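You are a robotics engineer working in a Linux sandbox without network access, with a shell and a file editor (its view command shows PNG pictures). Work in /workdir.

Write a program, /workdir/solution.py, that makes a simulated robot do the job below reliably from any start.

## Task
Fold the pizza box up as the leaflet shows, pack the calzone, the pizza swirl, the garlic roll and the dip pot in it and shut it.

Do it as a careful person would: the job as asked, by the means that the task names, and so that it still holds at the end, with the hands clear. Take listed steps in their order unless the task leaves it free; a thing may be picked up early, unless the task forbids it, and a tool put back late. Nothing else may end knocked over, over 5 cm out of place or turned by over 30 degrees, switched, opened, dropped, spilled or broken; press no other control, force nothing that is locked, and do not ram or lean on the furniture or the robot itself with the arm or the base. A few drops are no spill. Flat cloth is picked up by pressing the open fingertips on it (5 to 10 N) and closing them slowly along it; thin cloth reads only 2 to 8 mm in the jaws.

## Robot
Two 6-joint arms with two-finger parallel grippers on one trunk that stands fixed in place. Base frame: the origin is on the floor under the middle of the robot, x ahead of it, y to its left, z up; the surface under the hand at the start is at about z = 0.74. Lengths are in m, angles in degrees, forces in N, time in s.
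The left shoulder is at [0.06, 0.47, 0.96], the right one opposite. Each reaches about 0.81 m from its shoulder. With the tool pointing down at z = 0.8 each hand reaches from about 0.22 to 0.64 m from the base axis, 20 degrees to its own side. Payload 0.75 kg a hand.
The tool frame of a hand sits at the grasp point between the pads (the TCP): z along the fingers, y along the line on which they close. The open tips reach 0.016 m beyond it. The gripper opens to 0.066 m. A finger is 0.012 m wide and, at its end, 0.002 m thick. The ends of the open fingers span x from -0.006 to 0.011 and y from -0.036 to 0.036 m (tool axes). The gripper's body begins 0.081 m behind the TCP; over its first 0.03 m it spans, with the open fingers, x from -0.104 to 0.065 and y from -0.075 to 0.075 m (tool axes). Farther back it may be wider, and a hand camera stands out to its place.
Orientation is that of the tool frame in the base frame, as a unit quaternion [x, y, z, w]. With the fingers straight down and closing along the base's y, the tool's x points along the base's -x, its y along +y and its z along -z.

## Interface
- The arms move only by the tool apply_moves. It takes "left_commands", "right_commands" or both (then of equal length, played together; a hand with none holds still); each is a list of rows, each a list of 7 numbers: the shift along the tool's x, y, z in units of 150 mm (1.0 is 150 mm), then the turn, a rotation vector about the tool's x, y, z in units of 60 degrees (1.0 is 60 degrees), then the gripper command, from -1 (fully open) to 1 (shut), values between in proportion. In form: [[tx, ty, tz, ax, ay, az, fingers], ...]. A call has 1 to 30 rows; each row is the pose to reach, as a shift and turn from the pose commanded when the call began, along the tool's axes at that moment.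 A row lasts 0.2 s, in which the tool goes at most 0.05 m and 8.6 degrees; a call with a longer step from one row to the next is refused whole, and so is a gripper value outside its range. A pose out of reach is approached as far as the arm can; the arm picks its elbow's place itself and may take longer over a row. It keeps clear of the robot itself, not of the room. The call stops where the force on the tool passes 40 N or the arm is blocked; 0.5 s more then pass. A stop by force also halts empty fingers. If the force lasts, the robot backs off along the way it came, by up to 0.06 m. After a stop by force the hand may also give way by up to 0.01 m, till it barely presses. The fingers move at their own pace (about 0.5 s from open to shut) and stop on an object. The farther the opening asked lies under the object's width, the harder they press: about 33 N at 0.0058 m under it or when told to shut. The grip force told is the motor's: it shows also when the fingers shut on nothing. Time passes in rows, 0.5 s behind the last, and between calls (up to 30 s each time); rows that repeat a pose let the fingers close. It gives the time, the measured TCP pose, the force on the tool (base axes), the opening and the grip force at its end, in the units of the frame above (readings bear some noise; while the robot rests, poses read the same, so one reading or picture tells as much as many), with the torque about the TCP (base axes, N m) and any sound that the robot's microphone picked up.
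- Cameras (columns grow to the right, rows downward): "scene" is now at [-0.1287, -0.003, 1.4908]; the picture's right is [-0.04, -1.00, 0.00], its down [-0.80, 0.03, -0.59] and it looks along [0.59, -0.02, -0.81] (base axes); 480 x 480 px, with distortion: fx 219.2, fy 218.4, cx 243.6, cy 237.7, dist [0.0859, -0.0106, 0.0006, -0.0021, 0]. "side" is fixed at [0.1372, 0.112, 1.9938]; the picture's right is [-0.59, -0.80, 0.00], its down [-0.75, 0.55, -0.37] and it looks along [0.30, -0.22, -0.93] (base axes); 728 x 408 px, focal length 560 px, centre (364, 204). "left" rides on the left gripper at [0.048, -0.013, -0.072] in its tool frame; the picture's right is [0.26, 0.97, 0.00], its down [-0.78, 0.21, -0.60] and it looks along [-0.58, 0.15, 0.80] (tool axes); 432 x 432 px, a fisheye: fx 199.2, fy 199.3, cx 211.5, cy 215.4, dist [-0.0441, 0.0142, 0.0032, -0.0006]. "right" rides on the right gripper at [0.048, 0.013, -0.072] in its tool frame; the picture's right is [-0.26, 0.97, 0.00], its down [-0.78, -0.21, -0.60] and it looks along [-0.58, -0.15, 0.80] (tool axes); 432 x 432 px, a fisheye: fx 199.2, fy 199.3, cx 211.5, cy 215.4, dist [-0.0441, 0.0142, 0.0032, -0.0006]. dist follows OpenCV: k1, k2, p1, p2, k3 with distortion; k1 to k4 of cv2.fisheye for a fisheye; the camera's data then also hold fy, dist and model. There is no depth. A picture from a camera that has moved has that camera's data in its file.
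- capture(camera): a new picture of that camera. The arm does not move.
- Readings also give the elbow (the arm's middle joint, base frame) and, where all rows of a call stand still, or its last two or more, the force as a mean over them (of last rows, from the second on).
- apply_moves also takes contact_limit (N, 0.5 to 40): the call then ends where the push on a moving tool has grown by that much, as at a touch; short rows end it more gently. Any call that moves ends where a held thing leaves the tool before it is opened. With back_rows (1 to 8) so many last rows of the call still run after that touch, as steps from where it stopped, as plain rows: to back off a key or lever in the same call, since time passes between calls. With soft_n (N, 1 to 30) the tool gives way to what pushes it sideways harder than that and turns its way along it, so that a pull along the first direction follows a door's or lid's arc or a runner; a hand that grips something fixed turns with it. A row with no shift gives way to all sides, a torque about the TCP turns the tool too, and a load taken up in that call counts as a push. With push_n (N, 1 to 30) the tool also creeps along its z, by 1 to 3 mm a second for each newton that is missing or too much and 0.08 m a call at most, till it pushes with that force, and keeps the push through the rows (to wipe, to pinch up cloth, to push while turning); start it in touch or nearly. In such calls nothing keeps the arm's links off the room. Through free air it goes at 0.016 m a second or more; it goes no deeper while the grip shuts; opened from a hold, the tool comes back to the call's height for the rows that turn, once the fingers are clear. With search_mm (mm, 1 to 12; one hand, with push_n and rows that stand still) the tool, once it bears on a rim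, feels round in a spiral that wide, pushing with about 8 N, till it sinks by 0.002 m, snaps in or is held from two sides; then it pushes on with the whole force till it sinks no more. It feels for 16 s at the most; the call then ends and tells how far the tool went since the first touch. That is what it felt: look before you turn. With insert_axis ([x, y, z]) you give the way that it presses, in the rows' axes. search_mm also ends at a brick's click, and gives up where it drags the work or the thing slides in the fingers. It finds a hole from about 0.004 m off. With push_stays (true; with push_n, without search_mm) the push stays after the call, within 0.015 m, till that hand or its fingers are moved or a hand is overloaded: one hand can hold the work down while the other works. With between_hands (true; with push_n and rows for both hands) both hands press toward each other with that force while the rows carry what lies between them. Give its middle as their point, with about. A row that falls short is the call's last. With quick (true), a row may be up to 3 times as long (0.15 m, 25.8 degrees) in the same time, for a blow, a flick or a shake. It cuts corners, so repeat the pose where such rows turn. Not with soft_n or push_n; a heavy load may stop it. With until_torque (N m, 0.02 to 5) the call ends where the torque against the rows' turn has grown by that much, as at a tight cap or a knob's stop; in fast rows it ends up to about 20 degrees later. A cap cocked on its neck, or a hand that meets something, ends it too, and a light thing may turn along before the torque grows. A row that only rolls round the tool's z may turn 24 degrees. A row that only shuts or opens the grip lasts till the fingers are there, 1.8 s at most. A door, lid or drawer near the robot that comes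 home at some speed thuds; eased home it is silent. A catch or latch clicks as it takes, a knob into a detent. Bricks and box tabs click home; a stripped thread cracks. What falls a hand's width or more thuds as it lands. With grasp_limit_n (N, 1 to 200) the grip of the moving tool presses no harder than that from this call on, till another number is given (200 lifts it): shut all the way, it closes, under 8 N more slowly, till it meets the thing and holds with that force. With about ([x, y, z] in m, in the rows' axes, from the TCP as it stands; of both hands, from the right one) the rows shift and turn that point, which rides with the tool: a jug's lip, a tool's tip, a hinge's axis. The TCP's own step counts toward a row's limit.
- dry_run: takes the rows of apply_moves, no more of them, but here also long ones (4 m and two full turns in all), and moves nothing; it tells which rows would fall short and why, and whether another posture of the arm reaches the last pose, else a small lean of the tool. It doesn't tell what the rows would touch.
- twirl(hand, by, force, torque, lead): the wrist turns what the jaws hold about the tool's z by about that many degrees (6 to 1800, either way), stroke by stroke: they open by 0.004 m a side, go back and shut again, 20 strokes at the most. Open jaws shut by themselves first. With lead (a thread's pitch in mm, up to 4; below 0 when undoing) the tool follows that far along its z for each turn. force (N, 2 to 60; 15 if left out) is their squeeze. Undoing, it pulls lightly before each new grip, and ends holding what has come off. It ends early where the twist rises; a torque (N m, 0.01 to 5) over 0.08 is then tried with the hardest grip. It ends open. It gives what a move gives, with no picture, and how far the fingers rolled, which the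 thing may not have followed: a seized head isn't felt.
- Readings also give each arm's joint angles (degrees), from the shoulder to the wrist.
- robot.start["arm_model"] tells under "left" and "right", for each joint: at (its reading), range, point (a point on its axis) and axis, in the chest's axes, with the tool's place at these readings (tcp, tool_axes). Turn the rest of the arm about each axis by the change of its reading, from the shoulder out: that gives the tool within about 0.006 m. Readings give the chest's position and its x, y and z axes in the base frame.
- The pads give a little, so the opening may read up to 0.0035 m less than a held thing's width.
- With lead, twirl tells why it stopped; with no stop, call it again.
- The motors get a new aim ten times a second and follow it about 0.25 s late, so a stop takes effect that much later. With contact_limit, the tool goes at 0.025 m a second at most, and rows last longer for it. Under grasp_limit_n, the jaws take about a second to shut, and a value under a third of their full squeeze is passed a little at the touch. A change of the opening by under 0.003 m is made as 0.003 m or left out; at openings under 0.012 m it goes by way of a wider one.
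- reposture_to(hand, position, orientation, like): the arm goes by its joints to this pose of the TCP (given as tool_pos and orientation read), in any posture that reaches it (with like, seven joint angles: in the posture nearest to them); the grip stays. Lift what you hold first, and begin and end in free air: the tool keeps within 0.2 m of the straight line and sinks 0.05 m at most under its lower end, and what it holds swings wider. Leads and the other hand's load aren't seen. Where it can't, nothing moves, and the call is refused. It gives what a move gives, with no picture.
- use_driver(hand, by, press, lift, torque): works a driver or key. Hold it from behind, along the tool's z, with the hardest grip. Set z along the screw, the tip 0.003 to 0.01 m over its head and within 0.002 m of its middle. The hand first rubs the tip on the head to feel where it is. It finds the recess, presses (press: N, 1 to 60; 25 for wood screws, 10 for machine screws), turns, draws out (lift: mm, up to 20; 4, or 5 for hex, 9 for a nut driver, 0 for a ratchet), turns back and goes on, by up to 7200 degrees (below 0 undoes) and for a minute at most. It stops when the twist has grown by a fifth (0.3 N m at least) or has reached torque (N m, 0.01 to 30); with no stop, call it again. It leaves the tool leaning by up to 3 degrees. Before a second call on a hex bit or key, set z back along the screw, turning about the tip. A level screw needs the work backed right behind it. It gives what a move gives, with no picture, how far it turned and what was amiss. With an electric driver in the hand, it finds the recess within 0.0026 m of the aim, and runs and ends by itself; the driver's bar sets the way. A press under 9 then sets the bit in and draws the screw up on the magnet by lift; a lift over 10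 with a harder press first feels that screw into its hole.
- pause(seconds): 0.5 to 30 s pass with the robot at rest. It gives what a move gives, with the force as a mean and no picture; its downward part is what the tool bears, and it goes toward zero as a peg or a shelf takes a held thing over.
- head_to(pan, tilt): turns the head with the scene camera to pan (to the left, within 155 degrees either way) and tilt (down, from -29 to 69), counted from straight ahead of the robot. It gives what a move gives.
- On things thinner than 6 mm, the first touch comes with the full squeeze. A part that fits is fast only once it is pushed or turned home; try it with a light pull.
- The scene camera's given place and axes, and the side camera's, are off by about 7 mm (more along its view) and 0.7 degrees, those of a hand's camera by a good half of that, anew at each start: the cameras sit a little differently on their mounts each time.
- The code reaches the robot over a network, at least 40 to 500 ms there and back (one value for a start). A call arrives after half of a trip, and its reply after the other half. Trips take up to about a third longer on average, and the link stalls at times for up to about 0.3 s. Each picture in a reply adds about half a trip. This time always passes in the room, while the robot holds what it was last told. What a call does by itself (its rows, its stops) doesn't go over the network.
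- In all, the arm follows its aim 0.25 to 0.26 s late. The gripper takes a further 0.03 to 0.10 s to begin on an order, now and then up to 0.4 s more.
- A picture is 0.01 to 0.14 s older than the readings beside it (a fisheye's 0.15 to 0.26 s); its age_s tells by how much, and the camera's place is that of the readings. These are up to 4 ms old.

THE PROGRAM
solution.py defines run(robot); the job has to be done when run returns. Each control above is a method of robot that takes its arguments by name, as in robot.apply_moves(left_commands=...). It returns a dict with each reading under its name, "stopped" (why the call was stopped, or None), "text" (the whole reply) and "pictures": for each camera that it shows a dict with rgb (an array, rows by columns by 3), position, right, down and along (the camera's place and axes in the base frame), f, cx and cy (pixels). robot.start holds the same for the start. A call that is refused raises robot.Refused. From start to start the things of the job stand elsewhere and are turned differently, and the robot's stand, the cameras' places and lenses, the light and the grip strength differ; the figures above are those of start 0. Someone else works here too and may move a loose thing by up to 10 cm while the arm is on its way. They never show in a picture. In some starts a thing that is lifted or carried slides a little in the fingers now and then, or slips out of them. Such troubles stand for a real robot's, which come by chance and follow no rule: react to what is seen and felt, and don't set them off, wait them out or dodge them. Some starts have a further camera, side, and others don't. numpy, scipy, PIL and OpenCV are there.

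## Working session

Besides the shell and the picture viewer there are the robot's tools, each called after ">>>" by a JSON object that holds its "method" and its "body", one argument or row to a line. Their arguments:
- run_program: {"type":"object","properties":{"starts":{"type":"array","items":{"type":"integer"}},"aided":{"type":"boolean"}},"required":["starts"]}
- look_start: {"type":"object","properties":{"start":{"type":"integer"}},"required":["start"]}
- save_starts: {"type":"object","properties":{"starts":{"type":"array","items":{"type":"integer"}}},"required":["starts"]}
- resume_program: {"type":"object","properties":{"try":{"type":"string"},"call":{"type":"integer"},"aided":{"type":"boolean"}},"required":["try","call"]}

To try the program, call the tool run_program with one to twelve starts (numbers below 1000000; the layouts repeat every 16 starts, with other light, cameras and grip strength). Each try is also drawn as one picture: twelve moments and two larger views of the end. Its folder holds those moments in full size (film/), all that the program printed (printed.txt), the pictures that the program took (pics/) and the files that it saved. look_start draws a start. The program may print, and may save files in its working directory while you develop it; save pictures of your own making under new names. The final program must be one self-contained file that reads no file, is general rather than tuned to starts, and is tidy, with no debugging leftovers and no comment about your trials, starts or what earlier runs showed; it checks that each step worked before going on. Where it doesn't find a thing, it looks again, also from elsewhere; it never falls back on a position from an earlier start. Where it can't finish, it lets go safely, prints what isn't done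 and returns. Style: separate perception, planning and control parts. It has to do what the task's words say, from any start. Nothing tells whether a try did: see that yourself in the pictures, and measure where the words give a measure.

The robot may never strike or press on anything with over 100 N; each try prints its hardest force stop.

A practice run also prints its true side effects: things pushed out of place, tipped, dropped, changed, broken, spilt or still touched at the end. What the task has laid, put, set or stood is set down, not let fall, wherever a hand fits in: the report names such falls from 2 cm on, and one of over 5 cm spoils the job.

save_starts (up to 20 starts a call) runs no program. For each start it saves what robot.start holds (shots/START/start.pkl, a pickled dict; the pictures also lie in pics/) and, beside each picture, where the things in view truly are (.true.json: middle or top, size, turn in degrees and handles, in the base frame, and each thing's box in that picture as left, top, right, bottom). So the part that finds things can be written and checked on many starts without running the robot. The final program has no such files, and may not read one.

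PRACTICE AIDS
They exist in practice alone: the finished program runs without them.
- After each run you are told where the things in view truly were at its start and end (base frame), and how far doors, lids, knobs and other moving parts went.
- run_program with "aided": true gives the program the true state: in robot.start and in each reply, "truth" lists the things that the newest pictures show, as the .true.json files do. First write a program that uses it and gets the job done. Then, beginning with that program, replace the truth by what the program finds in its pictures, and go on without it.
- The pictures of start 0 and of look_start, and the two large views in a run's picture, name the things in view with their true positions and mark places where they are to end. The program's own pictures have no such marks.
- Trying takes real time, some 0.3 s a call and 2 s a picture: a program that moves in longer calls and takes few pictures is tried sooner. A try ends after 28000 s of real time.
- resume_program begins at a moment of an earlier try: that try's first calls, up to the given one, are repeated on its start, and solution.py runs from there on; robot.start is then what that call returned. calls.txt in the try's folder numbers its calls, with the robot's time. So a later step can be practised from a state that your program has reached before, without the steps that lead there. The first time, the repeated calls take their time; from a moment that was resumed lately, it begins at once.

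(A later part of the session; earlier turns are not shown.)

```bash
cd /workdir; cat src/vision.py
```

```text
from box import *

# ---------------------------------------------------------------------------
# Perception: pictures, and the box's edges in them
# ---------------------------------------------------------------------------

SPACING, SHARP = 5.0, 50.0
DOUBT, UNCONFIRMED = 0.2, 0.35


def stated_frame(picture):
    axes = Rotation.from_matrix(np.array([picture[key] for key in ("right", "down", "along")]).T).as_matrix()
    return Frame(axes, 1000 * np.array(picture["position"]))


def nudge(values):
    """A small correction from three shifts and three turns."""
    return Frame(turn(values[3:6]), values[:3])


class View:
    """A picture and its camera's frame: x to the right, y down, z along the line of sight."""

    def __init__(self, picture, frame):
        self.picture, self.frame = picture, frame
        self.rgb = np.asarray(picture["rgb"], np.float32)
        grey = self.rgb.mean(2)
        dark = cv2.morphologyEx(np.uint8(grey < 0.38 * np.percentile(grey, 92)), cv2.MORPH_OPEN, np.ones((5, 5)))
        self.usable = 1.0 - cv2.dilate(dark, np.ones((7, 7)))
        self.shade = np.log(self.rgb @ np.float32([0, 0.35, 0.65]) + 20)
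        self.slopes = {}

    def project(self, points, frame=None):
        frame, lens = frame or self.frame, self.picture
        x, y, z = np.moveaxis((points - frame.p) @ frame.R, -1, 0)
        k = list(lens.get("dist", [])) + [0] * 5
        if lens.get("model") == "fisheye":
            radius = np.hypot(x, y) + 1e-9
            angle = np.minimum(np.arctan2(radius, z), 1.7)
            a2 = angle * angle
            scale = angle * (1 + a2 * (k[0] + a2 * (k[1] + a2 * (k[2] + a2 * k[3])))) / radius
            x, y = x * scale, y * scale
        else:
            x, y = x / np.maximum(z, 1), y / np.maximum(z, 1)
            r2 = np.minimum(x * x + y * y, 4)
            scale = 1 + r2 * (k[0] + r2 * (k[1] + r2 * k[4]))
            x, y = (x * scale + 2 * k[2] * x * y + k[3] * (r2 + 2 * x * x),
                    y * scale + 2 * k[3] * x * y + k[2] * (r2 + 2 * y * y))
        return np.stack([lens["f"] * x + lens["cx"], lens.get("fy", lens["f"]) * y + lens["cy"]], -1)

    @staticmethod
    def at(image, pixels):
        """The image's values at a two-dimensional array of pixels; zero outside it."""
        return cv2.remap(image.astype(np.float32, copy=False), pixels.astype(np.float32), None, cv2.INTER_LINEAR)

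    def darkening(self, pixels, normals, blur):
        """How fast the picture darkens along the normals, and how fast it changes across them."""
        if blur not in self.slopes:
            smooth = cv2.GaussianBlur(self.shade, (0, 0), blur)
            self.slopes[blur] = np.dstack([g * self.usable * blur for g in np.gradient(smooth)[::-1]])
        slope = self.at(self.slopes[blur], pixels)
        return (-slope[..., 0] * normals[..., 0] - slope[..., 1] * normals[..., 1],
                np.abs(slope[..., 0] * normals[..., 1] - slope[..., 1] * normals[..., 0]))

    def from_above(self, xs, ys, height=0.0):
        """A level plane as seen in this picture, x along the rows: colours, and where they can be used."""
        pixels = self.project(np.stack(np.meshgrid(xs, ys, [TABLE + height], indexing="ij"), -1)[:, :, 0])
        return self.at(self.rgb, pixels), self.at(self.usable, pixels) > 0.99


def inside(outline, points):
    """Which of the points lie within a polygon."""
    a = np.asarray(outline, float)
    b = np.roll(a, -1, 0)
    x, y = points[..., :1], points[..., 1:2]
    crossing = a[:, 0] + (y - a[:, 1]) * (b[:, 0] - a[:, 0]) / (b[:, 1] - a[:, 1] + 1e-12)
    return (((a[:, 1] > y) != (b[:, 1] > y)) & (x < crossing)).sum(-1) % 2 == 1


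def outline_samples():
    """Points round every panel of the blank: its number, the point, the outward direction and the crease, if on one."""
    samples = []
    for number, (name, panel) in enumerate(PANELS.items()):
        joined = {other: other for other in PANELS if PANELS[other].parent == name}
        joined |= {panel.parent: name} if panel.parent else {}
        corners = np.array(panel.outline, float)
        for a, b in zip(corners, np.roll(corners, -1, 0)):
            count = int(norm(b - a) / SPACING)
            for point in np.linspace(a, b, 2 * count + 1)[1::2]:
                out = unit([b[1] - a[1], a[0] - b[0]])
                out = -out if inside(corners, point + 0.5 * out) else out
                crease = [c for other, c in joined.items() if inside(PANELS[other].outline, point + 0.5 * out)]
                samples.append((number, [*point, 0], [*out, 0], crease[0] if crease else ""))
    return [np.array(column) for column in zip(*samples)]


def placed(box, panels, flat):
    """Where points of the flat blank are now, each on the panel with the given number."""
    frames = box.placements().values()
    R, p = np.array([frame.R for frame in frames]), np.array([frame.p for frame in frames])
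    return np.einsum("nij,nj->ni", R[panels], flat) + p[panels]


class Edges:
    """The edges of a box's known panels that a camera can see.

    Their normals point to the side that should be darker: off a flat panel, into a raised one.
    `either` is the weight of the opposite contrast.
    """

    PANEL, POINT, OUT, CREASE = outline_samples()

    def __init__(self, box, view, without=()):
        frames, names = box.placements(), box.known()
        known = np.isin(list(PANELS), names)
        creases = [name for name in names[1:] if box.angles[name] > SHARP and name not in without]
        chosen = known[self.PANEL] & np.isin(self.CREASE, [""] + creases)
        self.panel, self.flat, out, cut = self.PANEL[chosen], self.POINT[chosen], self.OUT[chosen], self.CREASE[chosen] == ""
        eyes = np.array([frame.inverse()(view.frame.p) for frame in frames.values()])
        raised = np.array([frame.R[2, 2] < 0.9 for frame in frames.values()])[self.panel]
        inner = eyes[self.panel, 2] > CARD / 2
        rim = raised & (cut | ~inner) & (((eyes[self.panel] - self.flat) * out).sum(1) > 0)
        self.flat[:, 2] = CARD * (inner != rim)
        self.flat[inner & ~cut] -= CARD / 2 * out[inner & ~cut]
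        self.either = 0.7 * (raised | ~cut)
        darker = np.where(rim[:, None], np.outer(2 * inner - 1, Z), out * (1 - 2 * raised[:, None]))
        points = self.points(box)
        pixels = view.project(points)
        along, inward = (view.project(self.points(box, way)) - pixels for way in (np.cross(out, Z), darker))
        self.scale = np.linalg.norm(along, axis=1)
        normals = along[:, ::-1] * [1, -1] / (self.scale[:, None] + 1e-9)
        self.normals = normals * np.where((normals * inward).sum(1, keepdims=True) < 0, -1, 1)
        seen = self.scale > 0.08
        for number in np.flatnonzero(known):
            frame, outline = frames[list(PANELS)[number]], list(PANELS.values())[number].outline
            start, ends = eyes[number] - Z * CARD / 2, (points - frame.p) @ frame.R - Z * CARD / 2
            behind = np.flatnonzero((start[2] * ends[:, 2] < 0) & (self.panel != number))
            share = start[2] / (start[2] - ends[behind, 2:])
            seen[behind] &= ~inside(outline, start + share * (ends[behind] - start))
        self.keep(seen)

    def keep(self, chosen):
        for key in ("panel", "flat", "either", "normals", "scale"):
            setattr(self, key, getattr(self, key)[chosen])
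        return self

    def points(self, box, offset=0.0):
        return placed(box, self.panel, self.flat + offset)

    def evidence(self, view, pixels, blur, spin=0.0):
        """How far the picture speaks for or against each edge at these pixels (one row per guess)."""
        along, across = view.darkening(pixels, self.normals @ turn(Z * spin)[:2, :2], blur)
        strength = np.maximum(np.maximum(along, -self.either * along) - across, 0)
        return strength / (strength + 0.03) - DOUBT * view.at(view.usable, pixels)

    def shares(self, pixels):
        """Edges that fall on the same line of the picture share its evidence."""
        i, j = cKDTree(pixels).query_pairs(7, output_type="ndarray").T
        apart, normals = pixels[j] - pixels[i], self.normals[i]
        across, along = (apart * normals).sum(1), apart[:, 0] * normals[:, 1] - apart[:, 1] * normals[:, 0]
        same = ((np.abs(across) < 2) & (np.abs(along) < SPACING / 2 * self.scale[i])
                & (np.abs((normals * self.normals[j]).sum(1)) > 0.9))
        return 1 / (1 + np.bincount(np.r_[i[same], j[same]], minlength=len(pixels)))

    def match(self, view, pixels, reach):
        """Where each edge is found within `reach` pixels, and whether it is found at all."""
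        offsets = np.arange(-reach - 0.5, reach + 0.6, 0.5)
        rows = pixels[None] + offsets[:, None, None] * self.normals
        along, across = view.darkening(rows, self.normals, 0.8)
        strength = np.maximum(along, -self.either * along)
        peaks = (strength[1:-1] >= strength[:-2]) & (strength[1:-1] > strength[2:]) & (strength > across)[1:-1]
        merit = peaks * np.minimum(strength[1:-1], 0.08) * np.exp(-(offsets[1:-1, None] / reach) ** 2)
        best, column = 1 + merit.argmax(0), np.arange(len(pixels))
        before, peak, after = (strength[best + i, column] for i in (-1, 0, 1))
        shift = offsets[best] + 0.25 * (before - after) / np.minimum(before - 2 * peak + after, -1e-9)
        found = (merit.max(0) > 0) & (peak > 0.012)
        return pixels + np.where(found, shift, 0)[:, None] * self.normals, found


def solve(residuals, start, spread, rounds=4, centre=None, softness=0.6):
    """Robust Gauss-Newton on pixel residuals, with a prior of the given spread about `centre`."""
    values, spread = np.array(start, float), np.asarray(spread, float)
    centre = np.array(start if centre is None else centre, float)
    for _ in range(rounds):
        errors = residuals(values)
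        J = np.stack([(residuals(values + step) - errors) * 1e3 for step in np.diag(spread) * 1e-3], 1)
        change = np.zeros(len(values))
        for _ in range(6):
            weights = 1 / (1 + ((errors + J @ change) / softness) ** 2)
            change = -np.linalg.solve(J.T @ (J * weights[:, None]) + np.eye(len(values)),
                                      J.T @ (weights * errors) + (values - centre) / spread)
        values = values + change * spread
    return values


def likely_places(box, views, reach, spin, step, count):
    """The box moved to where its edges fit best, within `reach` millimetres and `spin` degrees; the best first."""
    grid = np.arange(-reach, reach + step / 2, step)
    shifts = np.stack(np.meshgrid(grid, grid, [0]), -1).reshape(-1, 1, 3)
    turns = np.linspace(-spin, spin, 1 + 2 * math.ceil(spin / step * 2.5))
    scores, pivot = np.zeros((len(turns), len(shifts))), None
    for view in views:
        edges = Edges(box, view)
        if len(edges.panel):
            edges.keep(slice(None, None, 1 + len(edges.panel) // 300))
            points, blur = edges.points(box), max(1.0, round(0.7 * step * np.median(edges.scale)))
            pivot = np.average(points, 0, edges.scale ** 2) if pivot is None else pivot
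            for i, angle in enumerate(turns):
                pixels = view.project(Frame.about(pivot, Z * angle)(points) + shifts)
                scores[i] += edges.evidence(view, pixels, blur, angle).sum(1)
    if pivot is None:
        return [box]
    cube = scores.reshape(len(turns), len(grid), -1)
    peaks = np.flatnonzero(cube == maximum_filter(cube, 3))
    return [replace(box, frame=(Frame.about(pivot, Z * turns[i]) @ box.frame).shifted(shifts[j, 0]))
            for i, j in zip(*np.unravel_index(peaks[np.argsort(-scores.flat[peaks])[:count]], scores.shape))]


def search_place(box, views, reach, spin, step):
    return likely_places(box, views, reach, spin, step, 1)[0]


def merit(box, views, without=()):
    """How well a box explains the pictures, leaving out the lines of some creases."""
    total = 0.0
    for view in views:
        edges = Edges(box, view, without)
        if len(edges.panel):
            pixels = view.project(edges.points(box))
            total += edges.evidence(view, pixels[None], 1.0)[0] @ edges.shares(pixels)
    return total


def refine(box, views, creases=(), reaches=(3, 2, 1.5)):
    """The box with its place and the named creases fitted to the edges nearby."""
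    def changed(values):
        guess = box.folded(**{name: box.angle(name) + value for name, value in zip(creases, values[3:])})
        return replace(guess, frame=box.frame @ Frame(turn(Z * values[2]), [*values[:2], 0]))

    def residuals(values):
        guess = changed(values)
        return np.concatenate([((view.project(edges.points(guess)) - found) * edges.normals).sum(1)
                               for view, edges, found in matches])

    values = np.zeros(3 + len(creases))
    for reach in reaches:
        matches = [(view, *matched(changed(values), view, reach)) for view in views]
        values = solve(residuals, values, [10, 10, 3] + [2] * len(creases), 2, 0 * values, reach / 3)
    return changed(values)


def matched(box, view, reach):
    """The box's edges that are found in a view, and the pixels where they are."""
    edges = Edges(box, view)
    if not len(edges.panel):
        return edges, np.zeros((0, 2))
    pixels, found = edges.match(view, view.project(edges.points(box)), reach)
    return edges.keep(found), pixels[found]


def support(box, views):
    """How many points of the box's edges are in sight, and the share of them that the pictures confirm."""
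    hits = [np.zeros(0, bool)]
    for view in views:
        edges = Edges(box, view)
        if len(edges.panel):
            pixels = view.project(edges.points(box))
            hits.append(edges.match(view, pixels, 1.5)[1][view.at(view.usable, pixels[None])[0] > 0.99])
    hits = np.concatenate(hits)
    return len(hits), hits.sum() / max(len(hits), 1)


def find_blank(view):
    """The flat blank, wherever it lies in front of the robot."""
    guesses = [search_place(Box(Frame(turn(Z * yaw), [380, -170, TABLE])), [view], 220, 15, 10) for yaw in (-30, 0, 30)]
    fits = [refine(search_place(guess, [view], 12, 4, 3), [view], reaches=(2.5, 1.5)) for guess in guesses]
    return max(fits, key=lambda box: np.prod(support(box, [view])))


def likely_folds(box, views, name, without):
    """The box with one unsure crease at each angle that fits better than its neighbours, and how well."""
    guesses = [box.folded(**{name: angle}) for angle in np.arange(box.unsure[name][0], box.unsure[name][1] + 1, 3)]
    merits = [merit(guess, views, without) - 0.03 * abs(guess.angle(name) - box.angle(name)) for guess in guesses]
    return [(value, guess) for value, top, guess in zip(merits, maximum_filter(merits, 3), guesses) if value == top]


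def locate(box, views, wide):
    """The box at the place where its known panels fit best."""
    places = [box] + likely_places(box, views, *((120, 24, 8) if wide else (32, 6, 4)), 4)
    places = [refine(search_place(place, views, 6, 2, 1.5), views) for place in places]
    return max(places, key=lambda place: merit(place, views) - 0.1 * norm(place.place - box.place))


def track(box, views, wide=False, least=0.62):
    """The box as the pictures show it, with its unsure creases settled, or None if they confirm too few edges.

    An unsure lid may hide the known panels, so the box is then also sought in the shape that it is believed to have.
    """
    believed = [locate(replace(box, unsure={}), views, wide)] if "lid" in box.unsure else []
    guesses = [locate(box, views, wide)] + [box.at(guess.place) for guess in believed]
    without = [part for name, span in box.unsure.items() if span[0] <= SHARP for part in (CURL if name == "curl" else [name])]
    for name in sorted(box.unsure, key=lambda name: list(PANELS).index(CURL[0] if name == "curl" else name)):
        folds = [fold for guess in guesses for fold in likely_folds(guess, views, name, without)]
        guesses = [guess for _, guess in sorted(folds, key=lambda fold: -fold[0])[:4]]
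    fits = [refine(guess, views, list(box.unsure), (2, 1.5)) for guess in guesses + believed]
    rated = [(merit(fit, views, without), *support(fit, views), fit) for fit in fits]
    _, count, share, best = max(rated, key=lambda rating: rating[0] - UNCONFIRMED * rating[1] * (1 - rating[2]))
    return best if count > 50 and share > least else None
```

```bash
cd /workdir; sed -n 1,400p src/job.py
```

```text
from control import *

# ---------------------------------------------------------------------------
# Control: moving about, looking, and shifting the box
# ---------------------------------------------------------------------------


class Workplace:
    """The two arms, what is known of the room and the box, and the moves that every step needs."""

    def __init__(self, robot):
        self.robot = robot
        self.arms = self.left, self.right = Arm(robot, "left"), Arm(robot, "right")
        self.box = self.room = self.planner = self.eye = None
        self.food, self.filled = {}, False
        self.doubts, self.misses = {}, 0

    def parking(self, arm):
        return Aim.tip_at(np.array([330, 490 * np.sign(arm.shoulder[1]), TABLE + 280]), DOWN, OPEN)

    def scene(self):
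        picture = self.robot.capture(camera="scene")["pictures"]["scene"]
        return View(picture, self.eye or stated_frame(picture))

    def discover(self):
        """Find the blank and the room with the scene camera."""
        for pan, tilt in ((-12, 54), (0, 48), (-25, 58)):
            self.robot.head_to(pan=pan, tilt=tilt)
            self.eye = None
            view = self.scene()
            self.box = find_blank(view)
            count, share = support(self.box, [view])
            if count > 150 and share > 0.6:
                self.room = survey(view, self.box)
                self.planner = Planner(self.room, [arm.shoulder for arm in self.arms])
                return view
        raise Failure("the flat box is not in sight")

    def prepare(self):
        """Survey the table, and calibrate the arms and the cameras on the flat blank."""
        for arm in self.arms:
            self.park(arm)
        for _ in range(3):
            self.discover()
            shots = []
            for arm in self.arms:
                shots.append([])
                for aim in calibration_poses(arm, self.box, self.room):
                    self.travel(arm, aim)
                    arm.learn()
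                    shots[-1].append(arm.shoot())
                self.park(arm)
            view = self.scene()
            if norm(find_blank(view).place - self.box.place) > 4:
                continue
            fits, blank, agreeing = calibrate(shots, self.box)
            if agreeing >= 0.7:
                for arm, fit in zip(self.arms, fits):
                    arm.calibrate(*fit)
                view.frame = blank.frame @ self.box.frame.inverse() @ view.frame
                resect(view, blank, [10] * 3 + [0.7] * 3)
                self.box, self.eye = blank, view.frame
                self.room = self.planner.room = survey(view, blank)
                return
        raise Failure("the cameras' pictures of the blank do not agree")

    def travel(self, arm, aim):
        """Fly to an aim, by way of higher points where the direct way is not clear."""
        def raised(end, height):
            return end.shifted(Z * max(0, TABLE + height - end.frame.p[2])).opened(aim.width)

        needed, best = min(25, self.planner.headroom([arm.aim, aim], self.box).min() - 5), (-np.inf, None)
        routes = [[]] + [[raised(arm.aim, height), raised(aim, height)] for height in (140, 210, 290)]
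        for route in routes + [[route[0], self.parking(arm).opened(aim.width), route[1]] for route in routes[1:]]:
            path, angles = [], [arm.wanted]
            for point in route + [aim]:
                leg = arm.flight(point, angles[-1])
                if leg is None:
                    break
                path, angles = path + leg[0], angles + leg[1]
            else:
                best = max(best, (self.planner.headroom(path, self.box).min(), (path, angles[1:])), key=lambda way: way[0])
                if best[0] >= needed:
                    break
        if best[0] < min(needed, 0):
            raise Failure(f"the {arm.name} arm has no clear way to {np.round(aim.frame.p)}")
        arm.play(*best[1], 0)
        arm.realign()

    def park(self, arm):
        if self.planner is None:
            arm.fly(self.parking(arm))
        elif norm(arm.aim.frame.p - self.parking(arm).frame.p) > 30:
            self.travel(arm, self.parking(arm))

    def withdraw(self, arm):
        """Let go of whatever the hand holds or presses, and back out along the fingers."""
        arm.engaged = False
        if norm(arm.aim.frame.p - self.parking(arm).frame.p) < 30:
            return
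        squeezing = 1 < arm.width < 20 or arm.width > arm.aim.width + 2
        arm.restart(arm.aim.width, arm.commanded)
        with suppress(Failure):
            arm.move(arm.aim.opened(min(OPEN, arm.width + 16 * squeezing)), hold=3)
        for way in ([arm.aim.backed(30), arm.aim.backed(60).shifted(Z * 30)], [arm.aim.shifted(Z * 70)]):
            with suppress(Failure):
                return arm.move(*way)

    def clear(self):
        """Both hands off the work and out of the scene camera's way."""
        for arm in self.arms:
            self.withdraw(arm)
        for arm in self.arms:
            with suppress(Failure):
                self.park(arm)

    def look(self, views):
        """Update the box from pictures. If it is not in them, doubt the creases seen last, find it by the head and fail."""
        least = 0.62 - 0.04 * min(self.misses, 3)
        found = track(self.box, views, False, least) or track(self.box, views, True, least)
        if found is None:
            self.clear()
            self.box, self.misses = self.box.loosened(self.doubts | self.box.unsure), self.misses + 1
            self.box = self.box.at((track(self.box, [self.scene()], wide=True) or self.box).place)
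            raise Failure("the box is not where it was")
        self.box, self.doubts, self.misses = found, self.box.unsure or self.doubts, 0

    def make_way(self, arm):
        for other in self.arms:
            if other is not arm and not other.engaged:
                self.park(other)

    def inspect(self, name):
        """See from above how far a crease is folded, if that is not known."""
        if name in self.box.unsure:
            self.make_way(self.right)
            views = []
            for aim in overviews(self.right, self.box, name):
                self.travel(self.right, aim)
                views.append(self.right.view())
            self.look(views)

    def approach(self, arm, kind, name=None, work=None, hover=lambda plan: plan.hover()):
        """Get the box to a place that suits a manoeuvre and the hand over it; the manoeuvre, from a fresh look."""
        work = [(kind, name)] if work is None else work
        for enough in (12, 6, 0, -10, -15):
            self.station(work)
            self.make_way(arm)
            self.travel(arm, hover(self.planner.manoeuvre(kind, name, self.box)))
            arm.learn()
            before = self.box
            self.look([arm.view()])
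            if norm((self.box.place - before.place) * [1, 1, 3]) < 45 and self.better_place(work, enough) is None:
                return self.planner.manoeuvre(kind, name, self.box)
        raise Failure("the box does not stay where it is needed")

    def handle(self, goal):
        """The raised side by which the box is best taken to a place, or None."""
        ends = np.array([self.box.place, goal.place])
        margins = {name: self.planner.margins(Straddle, name, self.box, ends).min(1).max()
                   for name in SIDES if self.box.angles[name] > 65}
        return max(margins, key=margins.get) if max(margins.values(), default=-np.inf) > -10 else None

    def better_place(self, work, enough=12, held=False):
        """The box at a place that suits the work clearly better than its own, unless that leaves enough margin.

        A box that cannot be held by a side is not turned, nor moved at all once there is food in it.
        """
        margin = self.planner.rate(work, self.box, self.box.place[None])[0] if work else np.inf
        if margin < enough - 15 * self.filled:
            goal, best = self.planner.best_place(work, self.box)
            if not held and self.handle(goal) is None:
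                if self.filled:
                    return None
                goal, best = self.planner.best_place(work, self.box, may_turn=False)
            if best > margin + (3 if held else 7) and norm((goal.place - self.box.place) * [1, 1, 3]) > 10:
                return goal
        return None

    def station(self, work):
        """Move the box if the work cannot well be done where it is."""
        goal = self.better_place(work)
        if goal is None:
            return
        self.unhold()
        side = self.handle(goal)
        if side:
            self.approach(self.right, Straddle, side, work=[])
            self.carry(self.planner.manoeuvre(Straddle, side, self.box, goal), goal)
            self.right.move(self.right.aim.shifted(-Z * 3))
            self.unpinch()
        else:
            self.slide(self.approach(self.right, Slide, work=[]), goal)

    def carry(self, grip, goal):
        """Take the box by a side and draw it to a place."""
        self.pinch(grip, 20, 0)
        there = type(grip)(goal, grip.option, grip.name).gripping(90, 20)
        self.right.reach(self.right.aim.shifted(Z * 3), there.shifted(Z * 3))
        self.box = goal

    def slide(self, plan, goal):
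        """Drag the box to a place, going on by as much as the hand stays behind."""
        arm, press = self.right, -Z * 21
        arm.reach(plan.aim().shifted(Z * 8))
        arm.move(plan.aim(), plan.aim().pushing(press), step=3, hold=3)
        hold, place = arm.frame.inverse() @ plan.box.frame, goal.place
        for _ in range(3):
            arm.move(Slide(goal.at(place), 0).aim().pushing(press), step=8, swing=3, hold=2)
            self.box = self.box.at(Box(arm.frame @ hold).place)
            place = place + goal.place - self.box.place
        there = Slide(self.box, 0).aim()
        arm.move(there.pushing(press), there, there.shifted(Z * 5), there.shifted(Z * 100))

    def pinch(self, grip, depth, lean):
        """Take a raised flap between the right hand's fingers, whose squeeze brings it in line with them."""
        arm, before, angle = self.right, self.box, self.box.angles[grip.name]

        def around(angle, inner=0.0, outer=0.0):
            width = CARD + depth * sin(abs(90 + lean - angle)) + inner + outer
            aim = grip.on_flap(angle, grip.length - depth, lean, width, -1)
            return aim.shifted(-inner * grip.outer * aim.frame.R[:, 1])

        wide, shut = around(angle, 10, 10 + 0.4 * max(0, 90 - angle)), around(angle).opened(0)
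        self.box = before.loosened({grip.name: (1, 106)})
        arm.reach(wide.backed(depth + 15))
        arm.reach(wide, step=12)
        arm.move(around(angle, 5, 5), shut, shut, shut, around(90 + lean).opened(0), step=5, hold=2, grasp_limit_n=200)
        if arm.sensed("finger_force") < 15:
            arm.grip(14, 3)
            arm.grip(0, 5)
        self.check_pinch()
        self.box, arm.engaged = before, True

    def check_pinch(self):
        if not 0.8 < self.right.width < 7:
            raise Failure("the right hand does not hold the card")

    def unpinch(self):
        self.right.move(self.right.aim.opened(24), hold=4)
        self.right.move(self.right.aim.backed(60))
        self.right.engaged = False

    def hold(self, aim, press):
        """Keep the box in place with the left hand's shut fingers."""
        self.travel(self.left, aim.shifted(Z * 80))
        self.left.reach(aim.shifted(Z * 8))
        self.left.move(aim, aim.pushing(-Z * press), step=3, hold=2)
        self.left.engaged = True

    def unhold(self):
        if self.left.engaged:
            self.left.move(self.left.aim.shifted(Z * 3), self.left.aim.shifted(Z * 80))
            self.left.engaged = False


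# ---------------------------------------------------------------------------
# Control: the steps of the job
# ---------------------------------------------------------------------------

FRONT = {"front wall": (0, 99), "curl": (0, 96)}
LID = {"back wall": (0, 96), "lid": (0, 96), "flap": (-30, 120)}
LID_OPEN = {"back wall": (21, 66), "lid": (-15, 39)}
LID_LOW = {"back wall": (0, 66), "lid": (-15, 39)}
LID_AJAR = {"back wall": (24, 96), "lid": (2, 98), "flap": (53, 98)}


class Job(Workplace):
    """Each step looks at what is there, does what is still missing and looks again."""

    def span(self, plan, angle):
        """Set the inner fingertip down firmly and close the outer one on the flap's edge; the pivot's place and the press.

        A flat flap is first nudged up, as far as its crease's friction keeps it, for a deeper hold.
        """
        arm, reach, flat = self.right, plan.reach(angle), isinstance(plan, Prise)
        inside = min(20, OPEN - 3.5 - reach)
        width, floor = min(reach + inside + 5, OPEN), reach - 8 if angle < 24 else 14
        level, share = (-atan2(CARD, width), 0.3) if flat else (-1.5, 0)
        arm.reach(plan.standing(inside, level, width, 12 + plan.length * sin(angle)))
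        arm.reach(plan.standing(inside, level, width, 6), step=10)
        arm.move(plan.standing(inside, level, width), plan.standing(inside, level, width, -1, -Z * 22, share), step=3, hold=3)
        force = -Z * 22 * np.clip(27 / max(arm.force[2], 1), 0.9, 1.6)
        if flat:
            arm.move(replace(plan.standing(inside, level, width, -1, force, share), width=floor), hold=5, grasp_limit_n=9)
            arm.move(replace(plan.standing(inside, level + 2, arm.width, -1, force), width=floor), swing=1)
            arm.move(replace(plan.standing(inside, level + 2.3, arm.width, -1, force), width=width), hold=3)
            arm.move(plan.standing(inside, level, width, -1, force, share), hold=2)
            force += Z * min(0, arm.contact_force()[2] - 21)
        stance = plan.standing(inside, level, width, -1, force, share)
        arm.move(replace(stance, width=floor), hold=5, grasp_limit_n=min(plan.GRIP, 11))
        return min(inside, -plan.crease.inverse()(arm.tip(-plan.outer))[0]), force

    def lever(self, plan):
        """With the inner fingertip as the pivot, draw the flap's edge up on the outer one.

        The grip eases off as the hand leans, so that the pivot does not slide. An upright hand gives way to any twist.
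        """
        arm, angle = self.right, self.box.angles[plan.name]
        self.box = self.box.loosened({plan.name: (0, min(angle + 54, 100))})
        inside, force = self.span(plan, angle)
        width, floor, push = arm.width, arm.aim.width, plan.crease.R[:, 0] * plan.PUSH
        force, excess, twist, ease = force - push / 2, np.zeros(3), 0.0, 0.0
        with suppress(Failure):
            for lean in plan.LEANS:
                grip = min(plan.GRIP, float(np.interp(lean, [-1, 2, 5, 13, 18, 24, 30], [11, 16, 19, 19, 14, 8, 7])))
                overload = norm(arm.force) + arm.surge(plan.standing(inside, lean, width, -1).frame) - 33
                force += np.clip([0.4 * excess[0], 0.4 * excess[1], max(excess[2], overload)], -8, [8, 8, 14])
                stance = plan.standing(inside, lean, width, -1, force).twisting(twist)
                arm.move(replace(stance, width=floor), swing=2, hold=0, grasp_limit_n=grip - ease)
                excess = arm.contact_force() - push - Z * np.interp(lean, [11, 30], [plan.PRESS, 16])
                twist += 0.7 * (arm.sensed("torque") @ arm.frame.R[:, 2]) * (plan.option == 0)
                ease = float(np.clip(ease + arm.sensed("finger_force") - grip - 0.5, 0, 3))
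                inside, width = inside - (width - arm.width) / 2, arm.width
                if width < floor + 1 or arm.sensed("finger_force") < 2 or abs(arm.wanted[4]) < plan.BEND + 2:
                    break
            else:
                arm.wait(3)
        clear, width = min(inside + 4, OPEN - 3 - plan.length), min(OPEN, max(width + 12, 40))
        with suppress(Failure):
            arm.move(plan.standing(inside, lean, arm.width, 0.5), plan.standing(clear, lean, width, 2), hold=2)
        way = [plan.standing(clear, lean, width, 10), plan.standing(clear, lean / 2, width, 22 + plan.length)]
        arm.move(*way if arm.solve(way) else [arm.aim.backed(30 + plan.length)], hold=0)

    def overfold(self, name):
        arm = self.right
        self.approach(arm, Straddle, name, [])
        goal = self.better_place([(Overfold, name)], Planner.AMPLE, held=True) or self.box
        plan = self.planner.manoeuvre(Overfold, name, goal)
        grip = Overfold(self.box, plan.option, name)
        self.travel(arm, grip.hover())
        end = name.split()[0]
        nearby = {f"{end} front ear": (-60, 15), f"{end} back ear": (-60, 15), f"{end} wing": (0, 21)}
        self.box = self.box.loosened({name: (1, 106)} | nearby)
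        self.pinch(grip, plan.DEPTH, -8)
        arm.move(plan.gripping(85, plan.DEPTH))
        self.box = self.box.at(goal.place)
        self.check_pinch()
        arm.move(*plan.way())
        arm.wait(30)
        arm.move(*plan.way()[::-1])
        self.box = self.box.folded(**{name: 88}).loosened({name: (61, 106)})
        self.unpinch()

    def prise(self, name):
        """Lever a flap up until the fingers can take it."""
        for enough in [52] * 9 + [44] * 5:
            self.inspect(name)
            if self.box.angles[name] >= enough:
                return
            self.lever(self.approach(self.right, Prise if self.box.angles[name] < 12 else Lever, name))
        raise Failure(f"the {name} does not come up")

    def fold_up(self, name):
        """Fold a side so that it stays upright."""
        for enough in (84, 84, 80, 76):
            self.prise(name)
            if self.box.angles[name] >= enough:
                return
            self.overfold(name)
        raise Failure(f"the {name} does not stay upright")

    def turn_ear(self, name):
        """Turn an ear in, at a place that also suits the next ones as far as they can share one."""
        arm, work = self.right, [(Ear, other) for other in EARS[EARS.index(name):3] or [name]]
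        self.inspect(name)
        for enough in (76, 76, 70, 65):
            self.station(work)
            anchor = Ear(self.box, 0, name).hold()
            if not self.left.engaged or norm(anchor.frame.p - self.left.aim.frame.p) > 25:
                self.unhold()
                self.hold(self.approach(self.left, Ear, name, work, lambda plan: plan.hold().shifted(Z * 90)).hold(), 10)
            angle = self.box.angles[name]
            self.box = self.box.loosened({name: (angle - 12, angle + 12) if angle < 70 else (angle - 45, 111)})
            plan = self.approach(arm, Ear, name, [], lambda plan: self.ear_hover(plan, self.ear_roll(plan)))
            start, roll = self.box.angles[name], self.ear_roll(plan)
            if start >= enough:
                return
            twist, flip = roll % 180, roll - roll % 180
            self.travel(arm, self.ear_hover(plan, roll))
            self.box = self.box.loosened({name: (-60, max(start + 6, 60))})
            arm.reach(plan.aim(start, 24, roll).shifted(Z * 24))
            arm.reach(plan.aim(start, 24, roll), step=12)
            arm.move(*[plan.aim(start + twist * s, 24 - 16 * s, roll - twist * s) for s in (0.25, 0.5, 0.75, 1)],
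                     plan.aim(start + twist, 0, flip), hold=4, grasp_limit_n=200)
            self.check_pinch()
            self.box = self.box.loosened({name: (-60, 111)})
            arm.move(*[plan.aim(a, 0, flip, 2) for a in np.linspace(start + twist, plan.goal, 28)[1:]], swing=8)
            arm.wait(4)
            self.check_pinch()
            arm.move(*[plan.aim(a, 0, flip) for a in np.linspace(plan.goal, 84, 12)[1:]], swing=8)
            self.box = self.box.folded(**{name: 84})
            self.unpinch()
        raise Failure(f"the {name} does not stay turned in")

    def ear_hover(self, plan, roll):
        return plan.aim(self.box.angles[plan.name], 24, roll).shifted(Z * 85)

    def ear_roll(self, plan):
        """The way round, and the twist at the start, with which the wrist can follow an ear all the way."""
```

```bash
cd /workdir; sed -n 400,770p src/job.py
```

```text
        """The way round, and the twist at the start, with which the wrist can follow an ear all the way."""
        arm, start = self.right, self.box.angles[plan.name]
        for roll in (0, 180, 15, 195, 30, 210):
            q = arm.posture(plan.aim(start, 0, roll).frame)
            way = [plan.aim(a, 0, roll - roll % 180) for a in np.arange(start + roll % 180, plan.goal + 5, 10)]
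            if q is not None and abs(q[5]) < 172 and arm.solve(way, q):
                return roll
        raise Failure(f"the wrist cannot follow the {plan.name}")

    def scoop(self, plan, held):
        """Crease the front wall, so that it stays off the table."""
        left, right = self.arms
        right.move(held.shifted(Z * plan.LIFT), step=12)
        self.check_pinch()
        before, under, onward = plan.way()
        left.reach(before.shifted(Z * 70), before, step=20)
        left.move(under, step=10)
        right.move(held, held.pushing(-Z * 8), step=10, hold=2)
        left.move(onward, step=8)
        self.push_front(plan, 50, 42)
        left.wait(6)
        left.move(plan.behind(65), plan.behind(40), plan.behind(40).backed(80), step=15)
        self.unpinch()

    def push_front(self, plan, start, tilt):
        for wall in np.linspace(start, 90, 4):
            self.left.move(plan.behind(wall, tilt), step=6)
            self.left.settle(1, 2.5)

    def roll_over(self, plan):
        """Roll the inner wall over the ears; the opening at which the left fingers then lie round both walls."""
        arm, angles = self.left, self.box.angles
        wall = angles["front wall"]
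        if angles["wall top"] + angles["inner wall"] > 55:
            self.travel(arm, plan.behind(wall - 10, 48).backed(70))
            arm.reach(plan.behind(wall - 10, 48).backed(20))
            self.push_front(plan, wall - 10, 48)
            for key in plan.AGAIN:
                arm.move(plan.aim(*key).pushing(-Z * 12 * (key[1] > 90)), step=6, swing=3, hold=3, grasp_limit_n=200)
            return 17
        before, under = plan.entry()
        arm.reach(before.shifted(Z * 80), before)
        arm.move(under, step=8)
        for key in plan.KEYS:
            if key[0] > min(wall + 3, 74):
                arm.move(plan.aim(*key), step=6, swing=3, grasp_limit_n=200)
                arm.settle(1, 2.5)
        return 35

    def squeeze(self, plan, width):
        """Close the inner wall up, then draw it down and ease the grip, so that the tabs sink into their slots."""
        arm = self.left
        arm.move(plan.around(width), step=5)
        arm.settle(3, 2.5)
        shut = plan.around(9).opened(0)
        arm.move(plan.around((width + 9) / 2), shut.pushing(-Z * 4), step=3, hold=8, grasp_limit_n=200)
        for _ in range(4):
            if arm.width > 9.5:
                arm.wait(5)
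        arm.move(shut.shifted(-Z * 2).pushing(-Z * 16), hold=15)
        arm.move(shut.shifted(-Z * 2).pushing(-Z * 8), hold=20, grasp_limit_n=8)
        self.unpinch()
        if arm.width < 13:
            self.seat_tabs(plan)
        arm.move(arm.aim.opened(30 if self.tabs_home() else OPEN), hold=4, grasp_limit_n=200)
        arm.move(arm.aim.shifted(Z * 100))

    def seat_tabs(self, plan):
        """Press the rolled wall down square, and harder still until both tabs have clicked."""
        arm, seat = self.right, plan.on_top()
        self.box = self.box.loosened(FRONT)
        self.travel(arm, plan.hover())
        arm.reach(seat.shifted(Z * 25), seat.shifted(Z * 10))
        for press in (12, 20, 27, 33):
            if (press < 25 or not self.tabs_home()) and norm(arm.force) < 32 and arm.tip()[2] > TABLE + 42:
                arm.move(seat.pushing(-Z * press), step=4, hold=8)
        arm.move(seat, seat.shifted(Z * 25), plan.hover(), step=15)

    def tabs_home(self):
        return self.left.clicks + self.right.clicks >= 2

    def fold_front(self):
        """Raise the front wall, roll the inner wall over the ears and press its tabs home."""
        left, right = self.arms
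        self.unhold()
        for _ in range(9):
            if self.tabs_home():
                self.box, self.doubts = self.box.folded(front_wall=90, wall_top=87, inner_wall=92), {}
                return
            self.inspect("front wall")
            if min(self.box.angles["front wall"], self.box.angle("curl")) > 80:
                self.seat_tabs(Seat(self.box, 0))
                continue
            kind = Scoop if self.box.angles["front wall"] < 33 else RollOver
            work = [(kind, None)]
            grip = self.approach(right, Handle, "near side", work if self.better_place([(Handle, "near side")]) else [])
            self.carry(grip, self.better_place(work, Planner.AMPLE, held=True) or self.box)
            held = Handle(self.box).held()
            overhangs = self.room.support(held.frame(fingertip())) < 8
            right.move(held, held.shifted(-Z * 3) if overhangs else held.pushing(-Z * 8), hold=2)
            self.check_pinch()
            plan = self.approach(left, kind, work=[])
            self.box = self.box.loosened(FRONT)
            if kind is Scoop:
                self.scoop(plan, held)
            else:
                self.squeeze(Seat(self.box, 0), self.roll_over(plan))
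        raise Failure("the front wall's tabs do not click home")

    def approach_lid(self, kind, name, work):
        """With the left hand holding the base down, get the right one ready for a manoeuvre on the lid."""
        unsure = self.box.unsure
        self.station(work)
        if not self.left.engaged:
            self.hold(self.approach(self.left, kind, name, work, lambda plan: plan.hold().shifted(Z * 120)).hold(), 12)
        self.box = self.box.loosened(unsure)
        return self.approach(self.right, kind, name, [])

    def swing_lid(self, plan):
        """Take the lid by its flap and lead it through the keys of a manoeuvre."""
        keys = [plan.start()] + plan.KEYS[1:]
        self.pinch(Straddle(self.box, 0, "flap"), plan.DEPTH, keys[0][2] - 90)
        self.box = self.box.folded(back_wall=42, lid=14).loosened(LID)
        for before, key in zip(keys, keys[1:]):
            self.right.move(*[plan.aim(*step[:3]) for step in np.linspace(before, key, 9)[1:]])
            self.check_pinch()
            if key[3]:
                self.right.wait(key[3])
        flap = keys[-1][2]
        self.box = self.box.folded(flap=flap, near_back_ear=90, far_back_ear=90)
        self.box = self.box.loosened(LID_OPEN | {"flap": (flap - 21, flap + 24)})
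        self.unpinch()

    def raise_lid(self, enough=40):
        """Crease the back wall and the lid, so that the lid stands open."""
        for _ in range(3):
            if "lid" in self.box.unsure:
                self.travel(self.right, LidLift(self.box, 0).hover())
                self.look([self.right.view(), self.scene()])
            if self.box.raised() > enough and self.box.angles["flap"] < 25:
                return
            if self.box.raised() < 12:
                self.prise("flap")
            self.swing_lid(self.approach_lid(LidLift, None, [(LidLift, None)]))
        raise Failure("the lid does not stay up")

    def fold_wing(self, name):
        """Roll a wing of the raised lid far enough in for it to spring back square."""
        arm, work = self.right, [(Wing, other) for other in WINGS[WINGS.index(name):]] + [(FlapFold, None)]
        self.raise_lid(28)
        for enough in (84, 84, 80, 76):
            plan = self.approach_lid(Wing, name, work)
            start = self.box.angles[name]
            if start >= enough:
                return
            self.box = self.box.loosened(LID_LOW | {name: (start - 12, 106)})
            arm.reach(plan.aim(start, 46).backed(45))
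            arm.reach(plan.aim(start, 46), step=12)
            arm.move(plan.aim(start, 0), hold=5, grasp_limit_n=200)
            self.check_pinch()
            arm.move(*[plan.aim(angle, 0) for angle in np.linspace(start, plan.GOAL, 25)[1:]], swing=8)
            arm.wait(30)
            arm.move(*[plan.aim(angle, 0) for angle in np.linspace(plan.GOAL, 88, 10)[1:]], swing=8)
            self.box = self.box.folded(**{name: 88}).loosened(LID_OPEN | {name: (55, 106)})
            self.unpinch()
        raise Failure(f"the {name} does not stay turned in")

    def fold_flap(self):
        for enough in (62, 62, 55):
            plan = self.approach_lid(FlapFold, None, [(FlapFold, None)])
            if self.box.angles["flap"] >= enough:
                self.unhold()
                return self.park(self.right)
            self.swing_lid(plan)
        raise Failure("the flap does not stay turned in")

    def see_food(self, view, middle, reach):
        """Update where the food lies; the pieces that the view shows."""
        seen = find_foods(view, self.room, middle, reach, self.food)
        self.food |= seen
        return seen

    def seek(self, food):
        """Look for a piece of food from above the board, the box and the table round them; one on edge is laid flat."""
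        board, box, upended = self.room.board_frame, self.box.frame, None
        for point in (board([-60, 0, 0]), board([70, 0, 0]), (board.p + box.p) / 2, box([0, 40, 0]),
                      board([-150, 0, 0]), board([170, 0, 0]), board([0, 90, 0]), board([100, -130, 0])):
            self.travel(self.left, lookout(self.left, point))
            view = self.left.view()
            if food in self.see_food(view, point, 190):
                return
            upended = find_upended(view, self.room, point, 190, self.food) if upended is None else upended
        self.food.pop(food, None)
        if upended is not None and all(norm(place.p - upended.p) > 35 for place in self.food.values()):
            behind, beyond = toppling(self.box, upended)
            self.travel(self.left, behind.shifted(Z * 80))
            self.left.reach(behind.shifted(Z * 25), behind, step=12)
            self.left.move(beyond, step=4)
            self.left.move(beyond.shifted(Z * 80))
        raise Failure(f"the {food} is not seen lying flat")

    def in_box(self, food):
        return np.abs(self.box.frame.inverse()(self.food[food].p)[:2]).max() < 80

    def lies_ready(self, food, plan):
        """Whether a piece of food is seen right under the open fingers."""
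        seen = find_foods(self.left.view(), self.room, plan.place.p, 60, {food: plan.place})
        return food in seen and norm(seen[food].p - plan.place.p) < 12

    def go_over(self, food):
        """Bring the left fingers just over a piece of food that is seen to stay where it is; the way to take it."""
        arm = self.left
        for attempt in range(6):
            if food not in self.food:
                self.seek(food)
            before = self.food[food]
            self.travel(arm, self.planner.picking(food, self.food, self.box).hover())
            arm.learn()
            if food not in self.see_food(arm.view(), before.p, 130):
                self.seek(food)
            if norm(self.food[food].p - before.p) < 15:
                plan = self.planner.picking(food, self.food, self.box)
                self.travel(arm, plan.hover())
                arm.reach(plan.aim().backed(35))
                if attempt > 2 or self.lies_ready(food, plan):
                    return plan
                arm.move(plan.hover())
        raise Failure(f"the {food} does not stay where it is seen")

    def carry_food(self, plan, goal):
        """Take a piece of food to a goal, or else put it back; whether it was in the fingers all the way."""
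        arm = self.left
        arm.reach(plan.aim(), step=12)
        arm.grip(0, 9, grasp_limit_n=4)
        if not self.loaded():
            return self.release()
        try:
            arm.move(plan.aim().shifted(Z * (TABLE + 67 - plan.place.p[2])).opened(0), step=15)
            return self.set_down(goal)
        except Failure:
            self.set_down(plan.aim())
            raise

    def loaded(self):
        return self.left.width > 25

    def set_down(self, goal):
        arm = self.left
        if self.loaded():
            self.travel(arm, goal.shifted(Z * 63).opened(0))
        if self.loaded():
            arm.reach(goal.shifted(Z * 11).opened(0), step=15)
            arm.reach(goal.opened(0), step=6)
        return self.release()

    def release(self):
        """Open the left hand a little and raise it; whether it held anything."""
        arm, held = self.left, self.loaded()
        arm.grip(min(arm.width + 11, OPEN) if held else 50)
        arm.move(arm.aim.shifted(Z * 25), arm.aim.shifted(Z * 80), step=15)
        return held

    def pack(self, food):
        """Set a piece of food down in its slot; one that fell into the box or lies off its slot is moved if the fingers fit."""
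        placed = False
        for attempt in range(6):
            slots = self.approach(self.left, Packing, work=[(Packing, None), (Closing, None)])
            self.see_food(self.left.view(), self.box.frame.p, 110)
            if food not in self.food:
                self.seek(food)
            if self.in_box(food) and (attempt > 3 or placed and norm(self.food[food].p - slots.slot(food).p) < 22
                                      or self.planner.picking(food, self.food, self.box).margin < 0):
                return
            plan = self.go_over(food)
            del self.food[food]
            self.filled = True
            placed = self.carry_food(plan, slots.aim(food, plan.hold))
            if placed:
                self.food[food] = slots.slot(food)
        raise Failure(f"the {food} does not get into the box")

    def shut(self):
        for _ in range(4):
            if "lid" not in self.box.unsure:
                self.close_lid()
            self.clear()
            self.box = self.box.folded(back_wall=88, lid=92, flap=87).loosened(LID_AJAR)
            self.look([self.scene()])
            if self.box.raised() > 173:
                return
        raise Failure("the lid does not stay shut")

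    def close_lid(self):
        """Push the lid over, tuck its flap in behind the front wall and press it home."""
        left, right = self.arms
        plan = self.approach(left, Closing)
        wall, lid = self.box.angles["back wall"], self.box.angles["lid"]
        forward = self.box.frame.R[:, 1]
        self.hold(plan.hold(), 12)
        self.box = self.box.loosened(LID_AJAR)
        way = [plan.on_lid(angle, lid) for angle in np.linspace(wall, 90, 9)]
        self.travel(right, way[0].shifted(-forward * 70 + Z * 40))
        right.reach(way[0].shifted(-forward * 40))
        right.move(*way, *[plan.on_lid(90, angle) for angle in np.linspace(lid, 45, 5)[1:]])
        left.move(left.aim.shifted(Z * 4), left.aim.shifted(forward * 60 + Z * 60))
        left.engaged = False
        right.move(*[plan.on_lid(90, angle) for angle in (52, 60, 68)])
        right.rest()
        self.box = self.box.folded(back_wall=90, lid=67, flap=74).loosened({"lid": (55, 79), "flap": (53, 98)})
        left.reach(plan.corner(69, 74, 8, 62).shifted(forward * 40 + Z * 70))
        self.look([left.view()])
        plan, self.box = Closing(self.box, 0), self.box.loosened(LID_AJAR)
        corner = plan.corner(self.box.angles["lid"] + 2, 74, 8, 62)
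        left.reach(corner.shifted(forward * 3 + Z * 15))
        left.reach(corner, step=6)
        left.rest()
        right.move(right.aim.shifted(Z * 10 - forward * 10), plan.backstop(30, 40), plan.backstop(20))
        right.reach(plan.backstop(1), step=10)
        right.rest()
        for key in plan.TUCK:
            left.reach(plan.corner(*key), step=4, swing=3, hold=2)
        left.move(plan.corner(83, 90, 10, 45), plan.corner(84, 90, 8, 62), step=4, swing=3, hold=2)
        left.reach(plan.corner(90, 90, 8, 62), step=6, swing=3, hold=3)
        right.move(plan.backstop(25), plan.backstop(25, 100))
        left.move(left.aim.shifted(Z * 100))

    def steps(self):
        yield "survey the table", self.prepare
        for name in SIDES:
            yield f"fold up the {name}", partial(self.fold_up, name)
        for name in EARS:
            yield f"turn in the {name}", partial(self.turn_ear, name)
        yield "lock the front wall", self.fold_front
        yield "raise the lid", self.raise_lid
        for name in WINGS:
            yield f"turn in the {name}", partial(self.fold_wing, name)
        yield "turn in the flap", self.fold_flap
        for food in Packing.SLOTS:
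            yield f"pack the {food}", partial(self.pack, food)
        yield "shut the lid", self.shut

    def attempt(self, step, tries=4):
        """Do a step, clearing the hands and starting it again where it fails; the last trouble, or None."""
        for _ in range(tries):
            try:
                return step()
            except (Failure, ValueError, self.robot.Refused) as error:
                trouble = error
            self.clear()
        return trouble


def run(robot):
    job = Job(robot)
    steps = list(job.steps())
    for number, (_, step) in enumerate(steps):
        trouble = job.attempt(step)
        if trouble:
            print(f"Stopped because {trouble}. Not done: {', '.join(label for label, _ in steps[number:])}.")
            return
    job.clear()
    print("The box is folded, packed and shut.")
```

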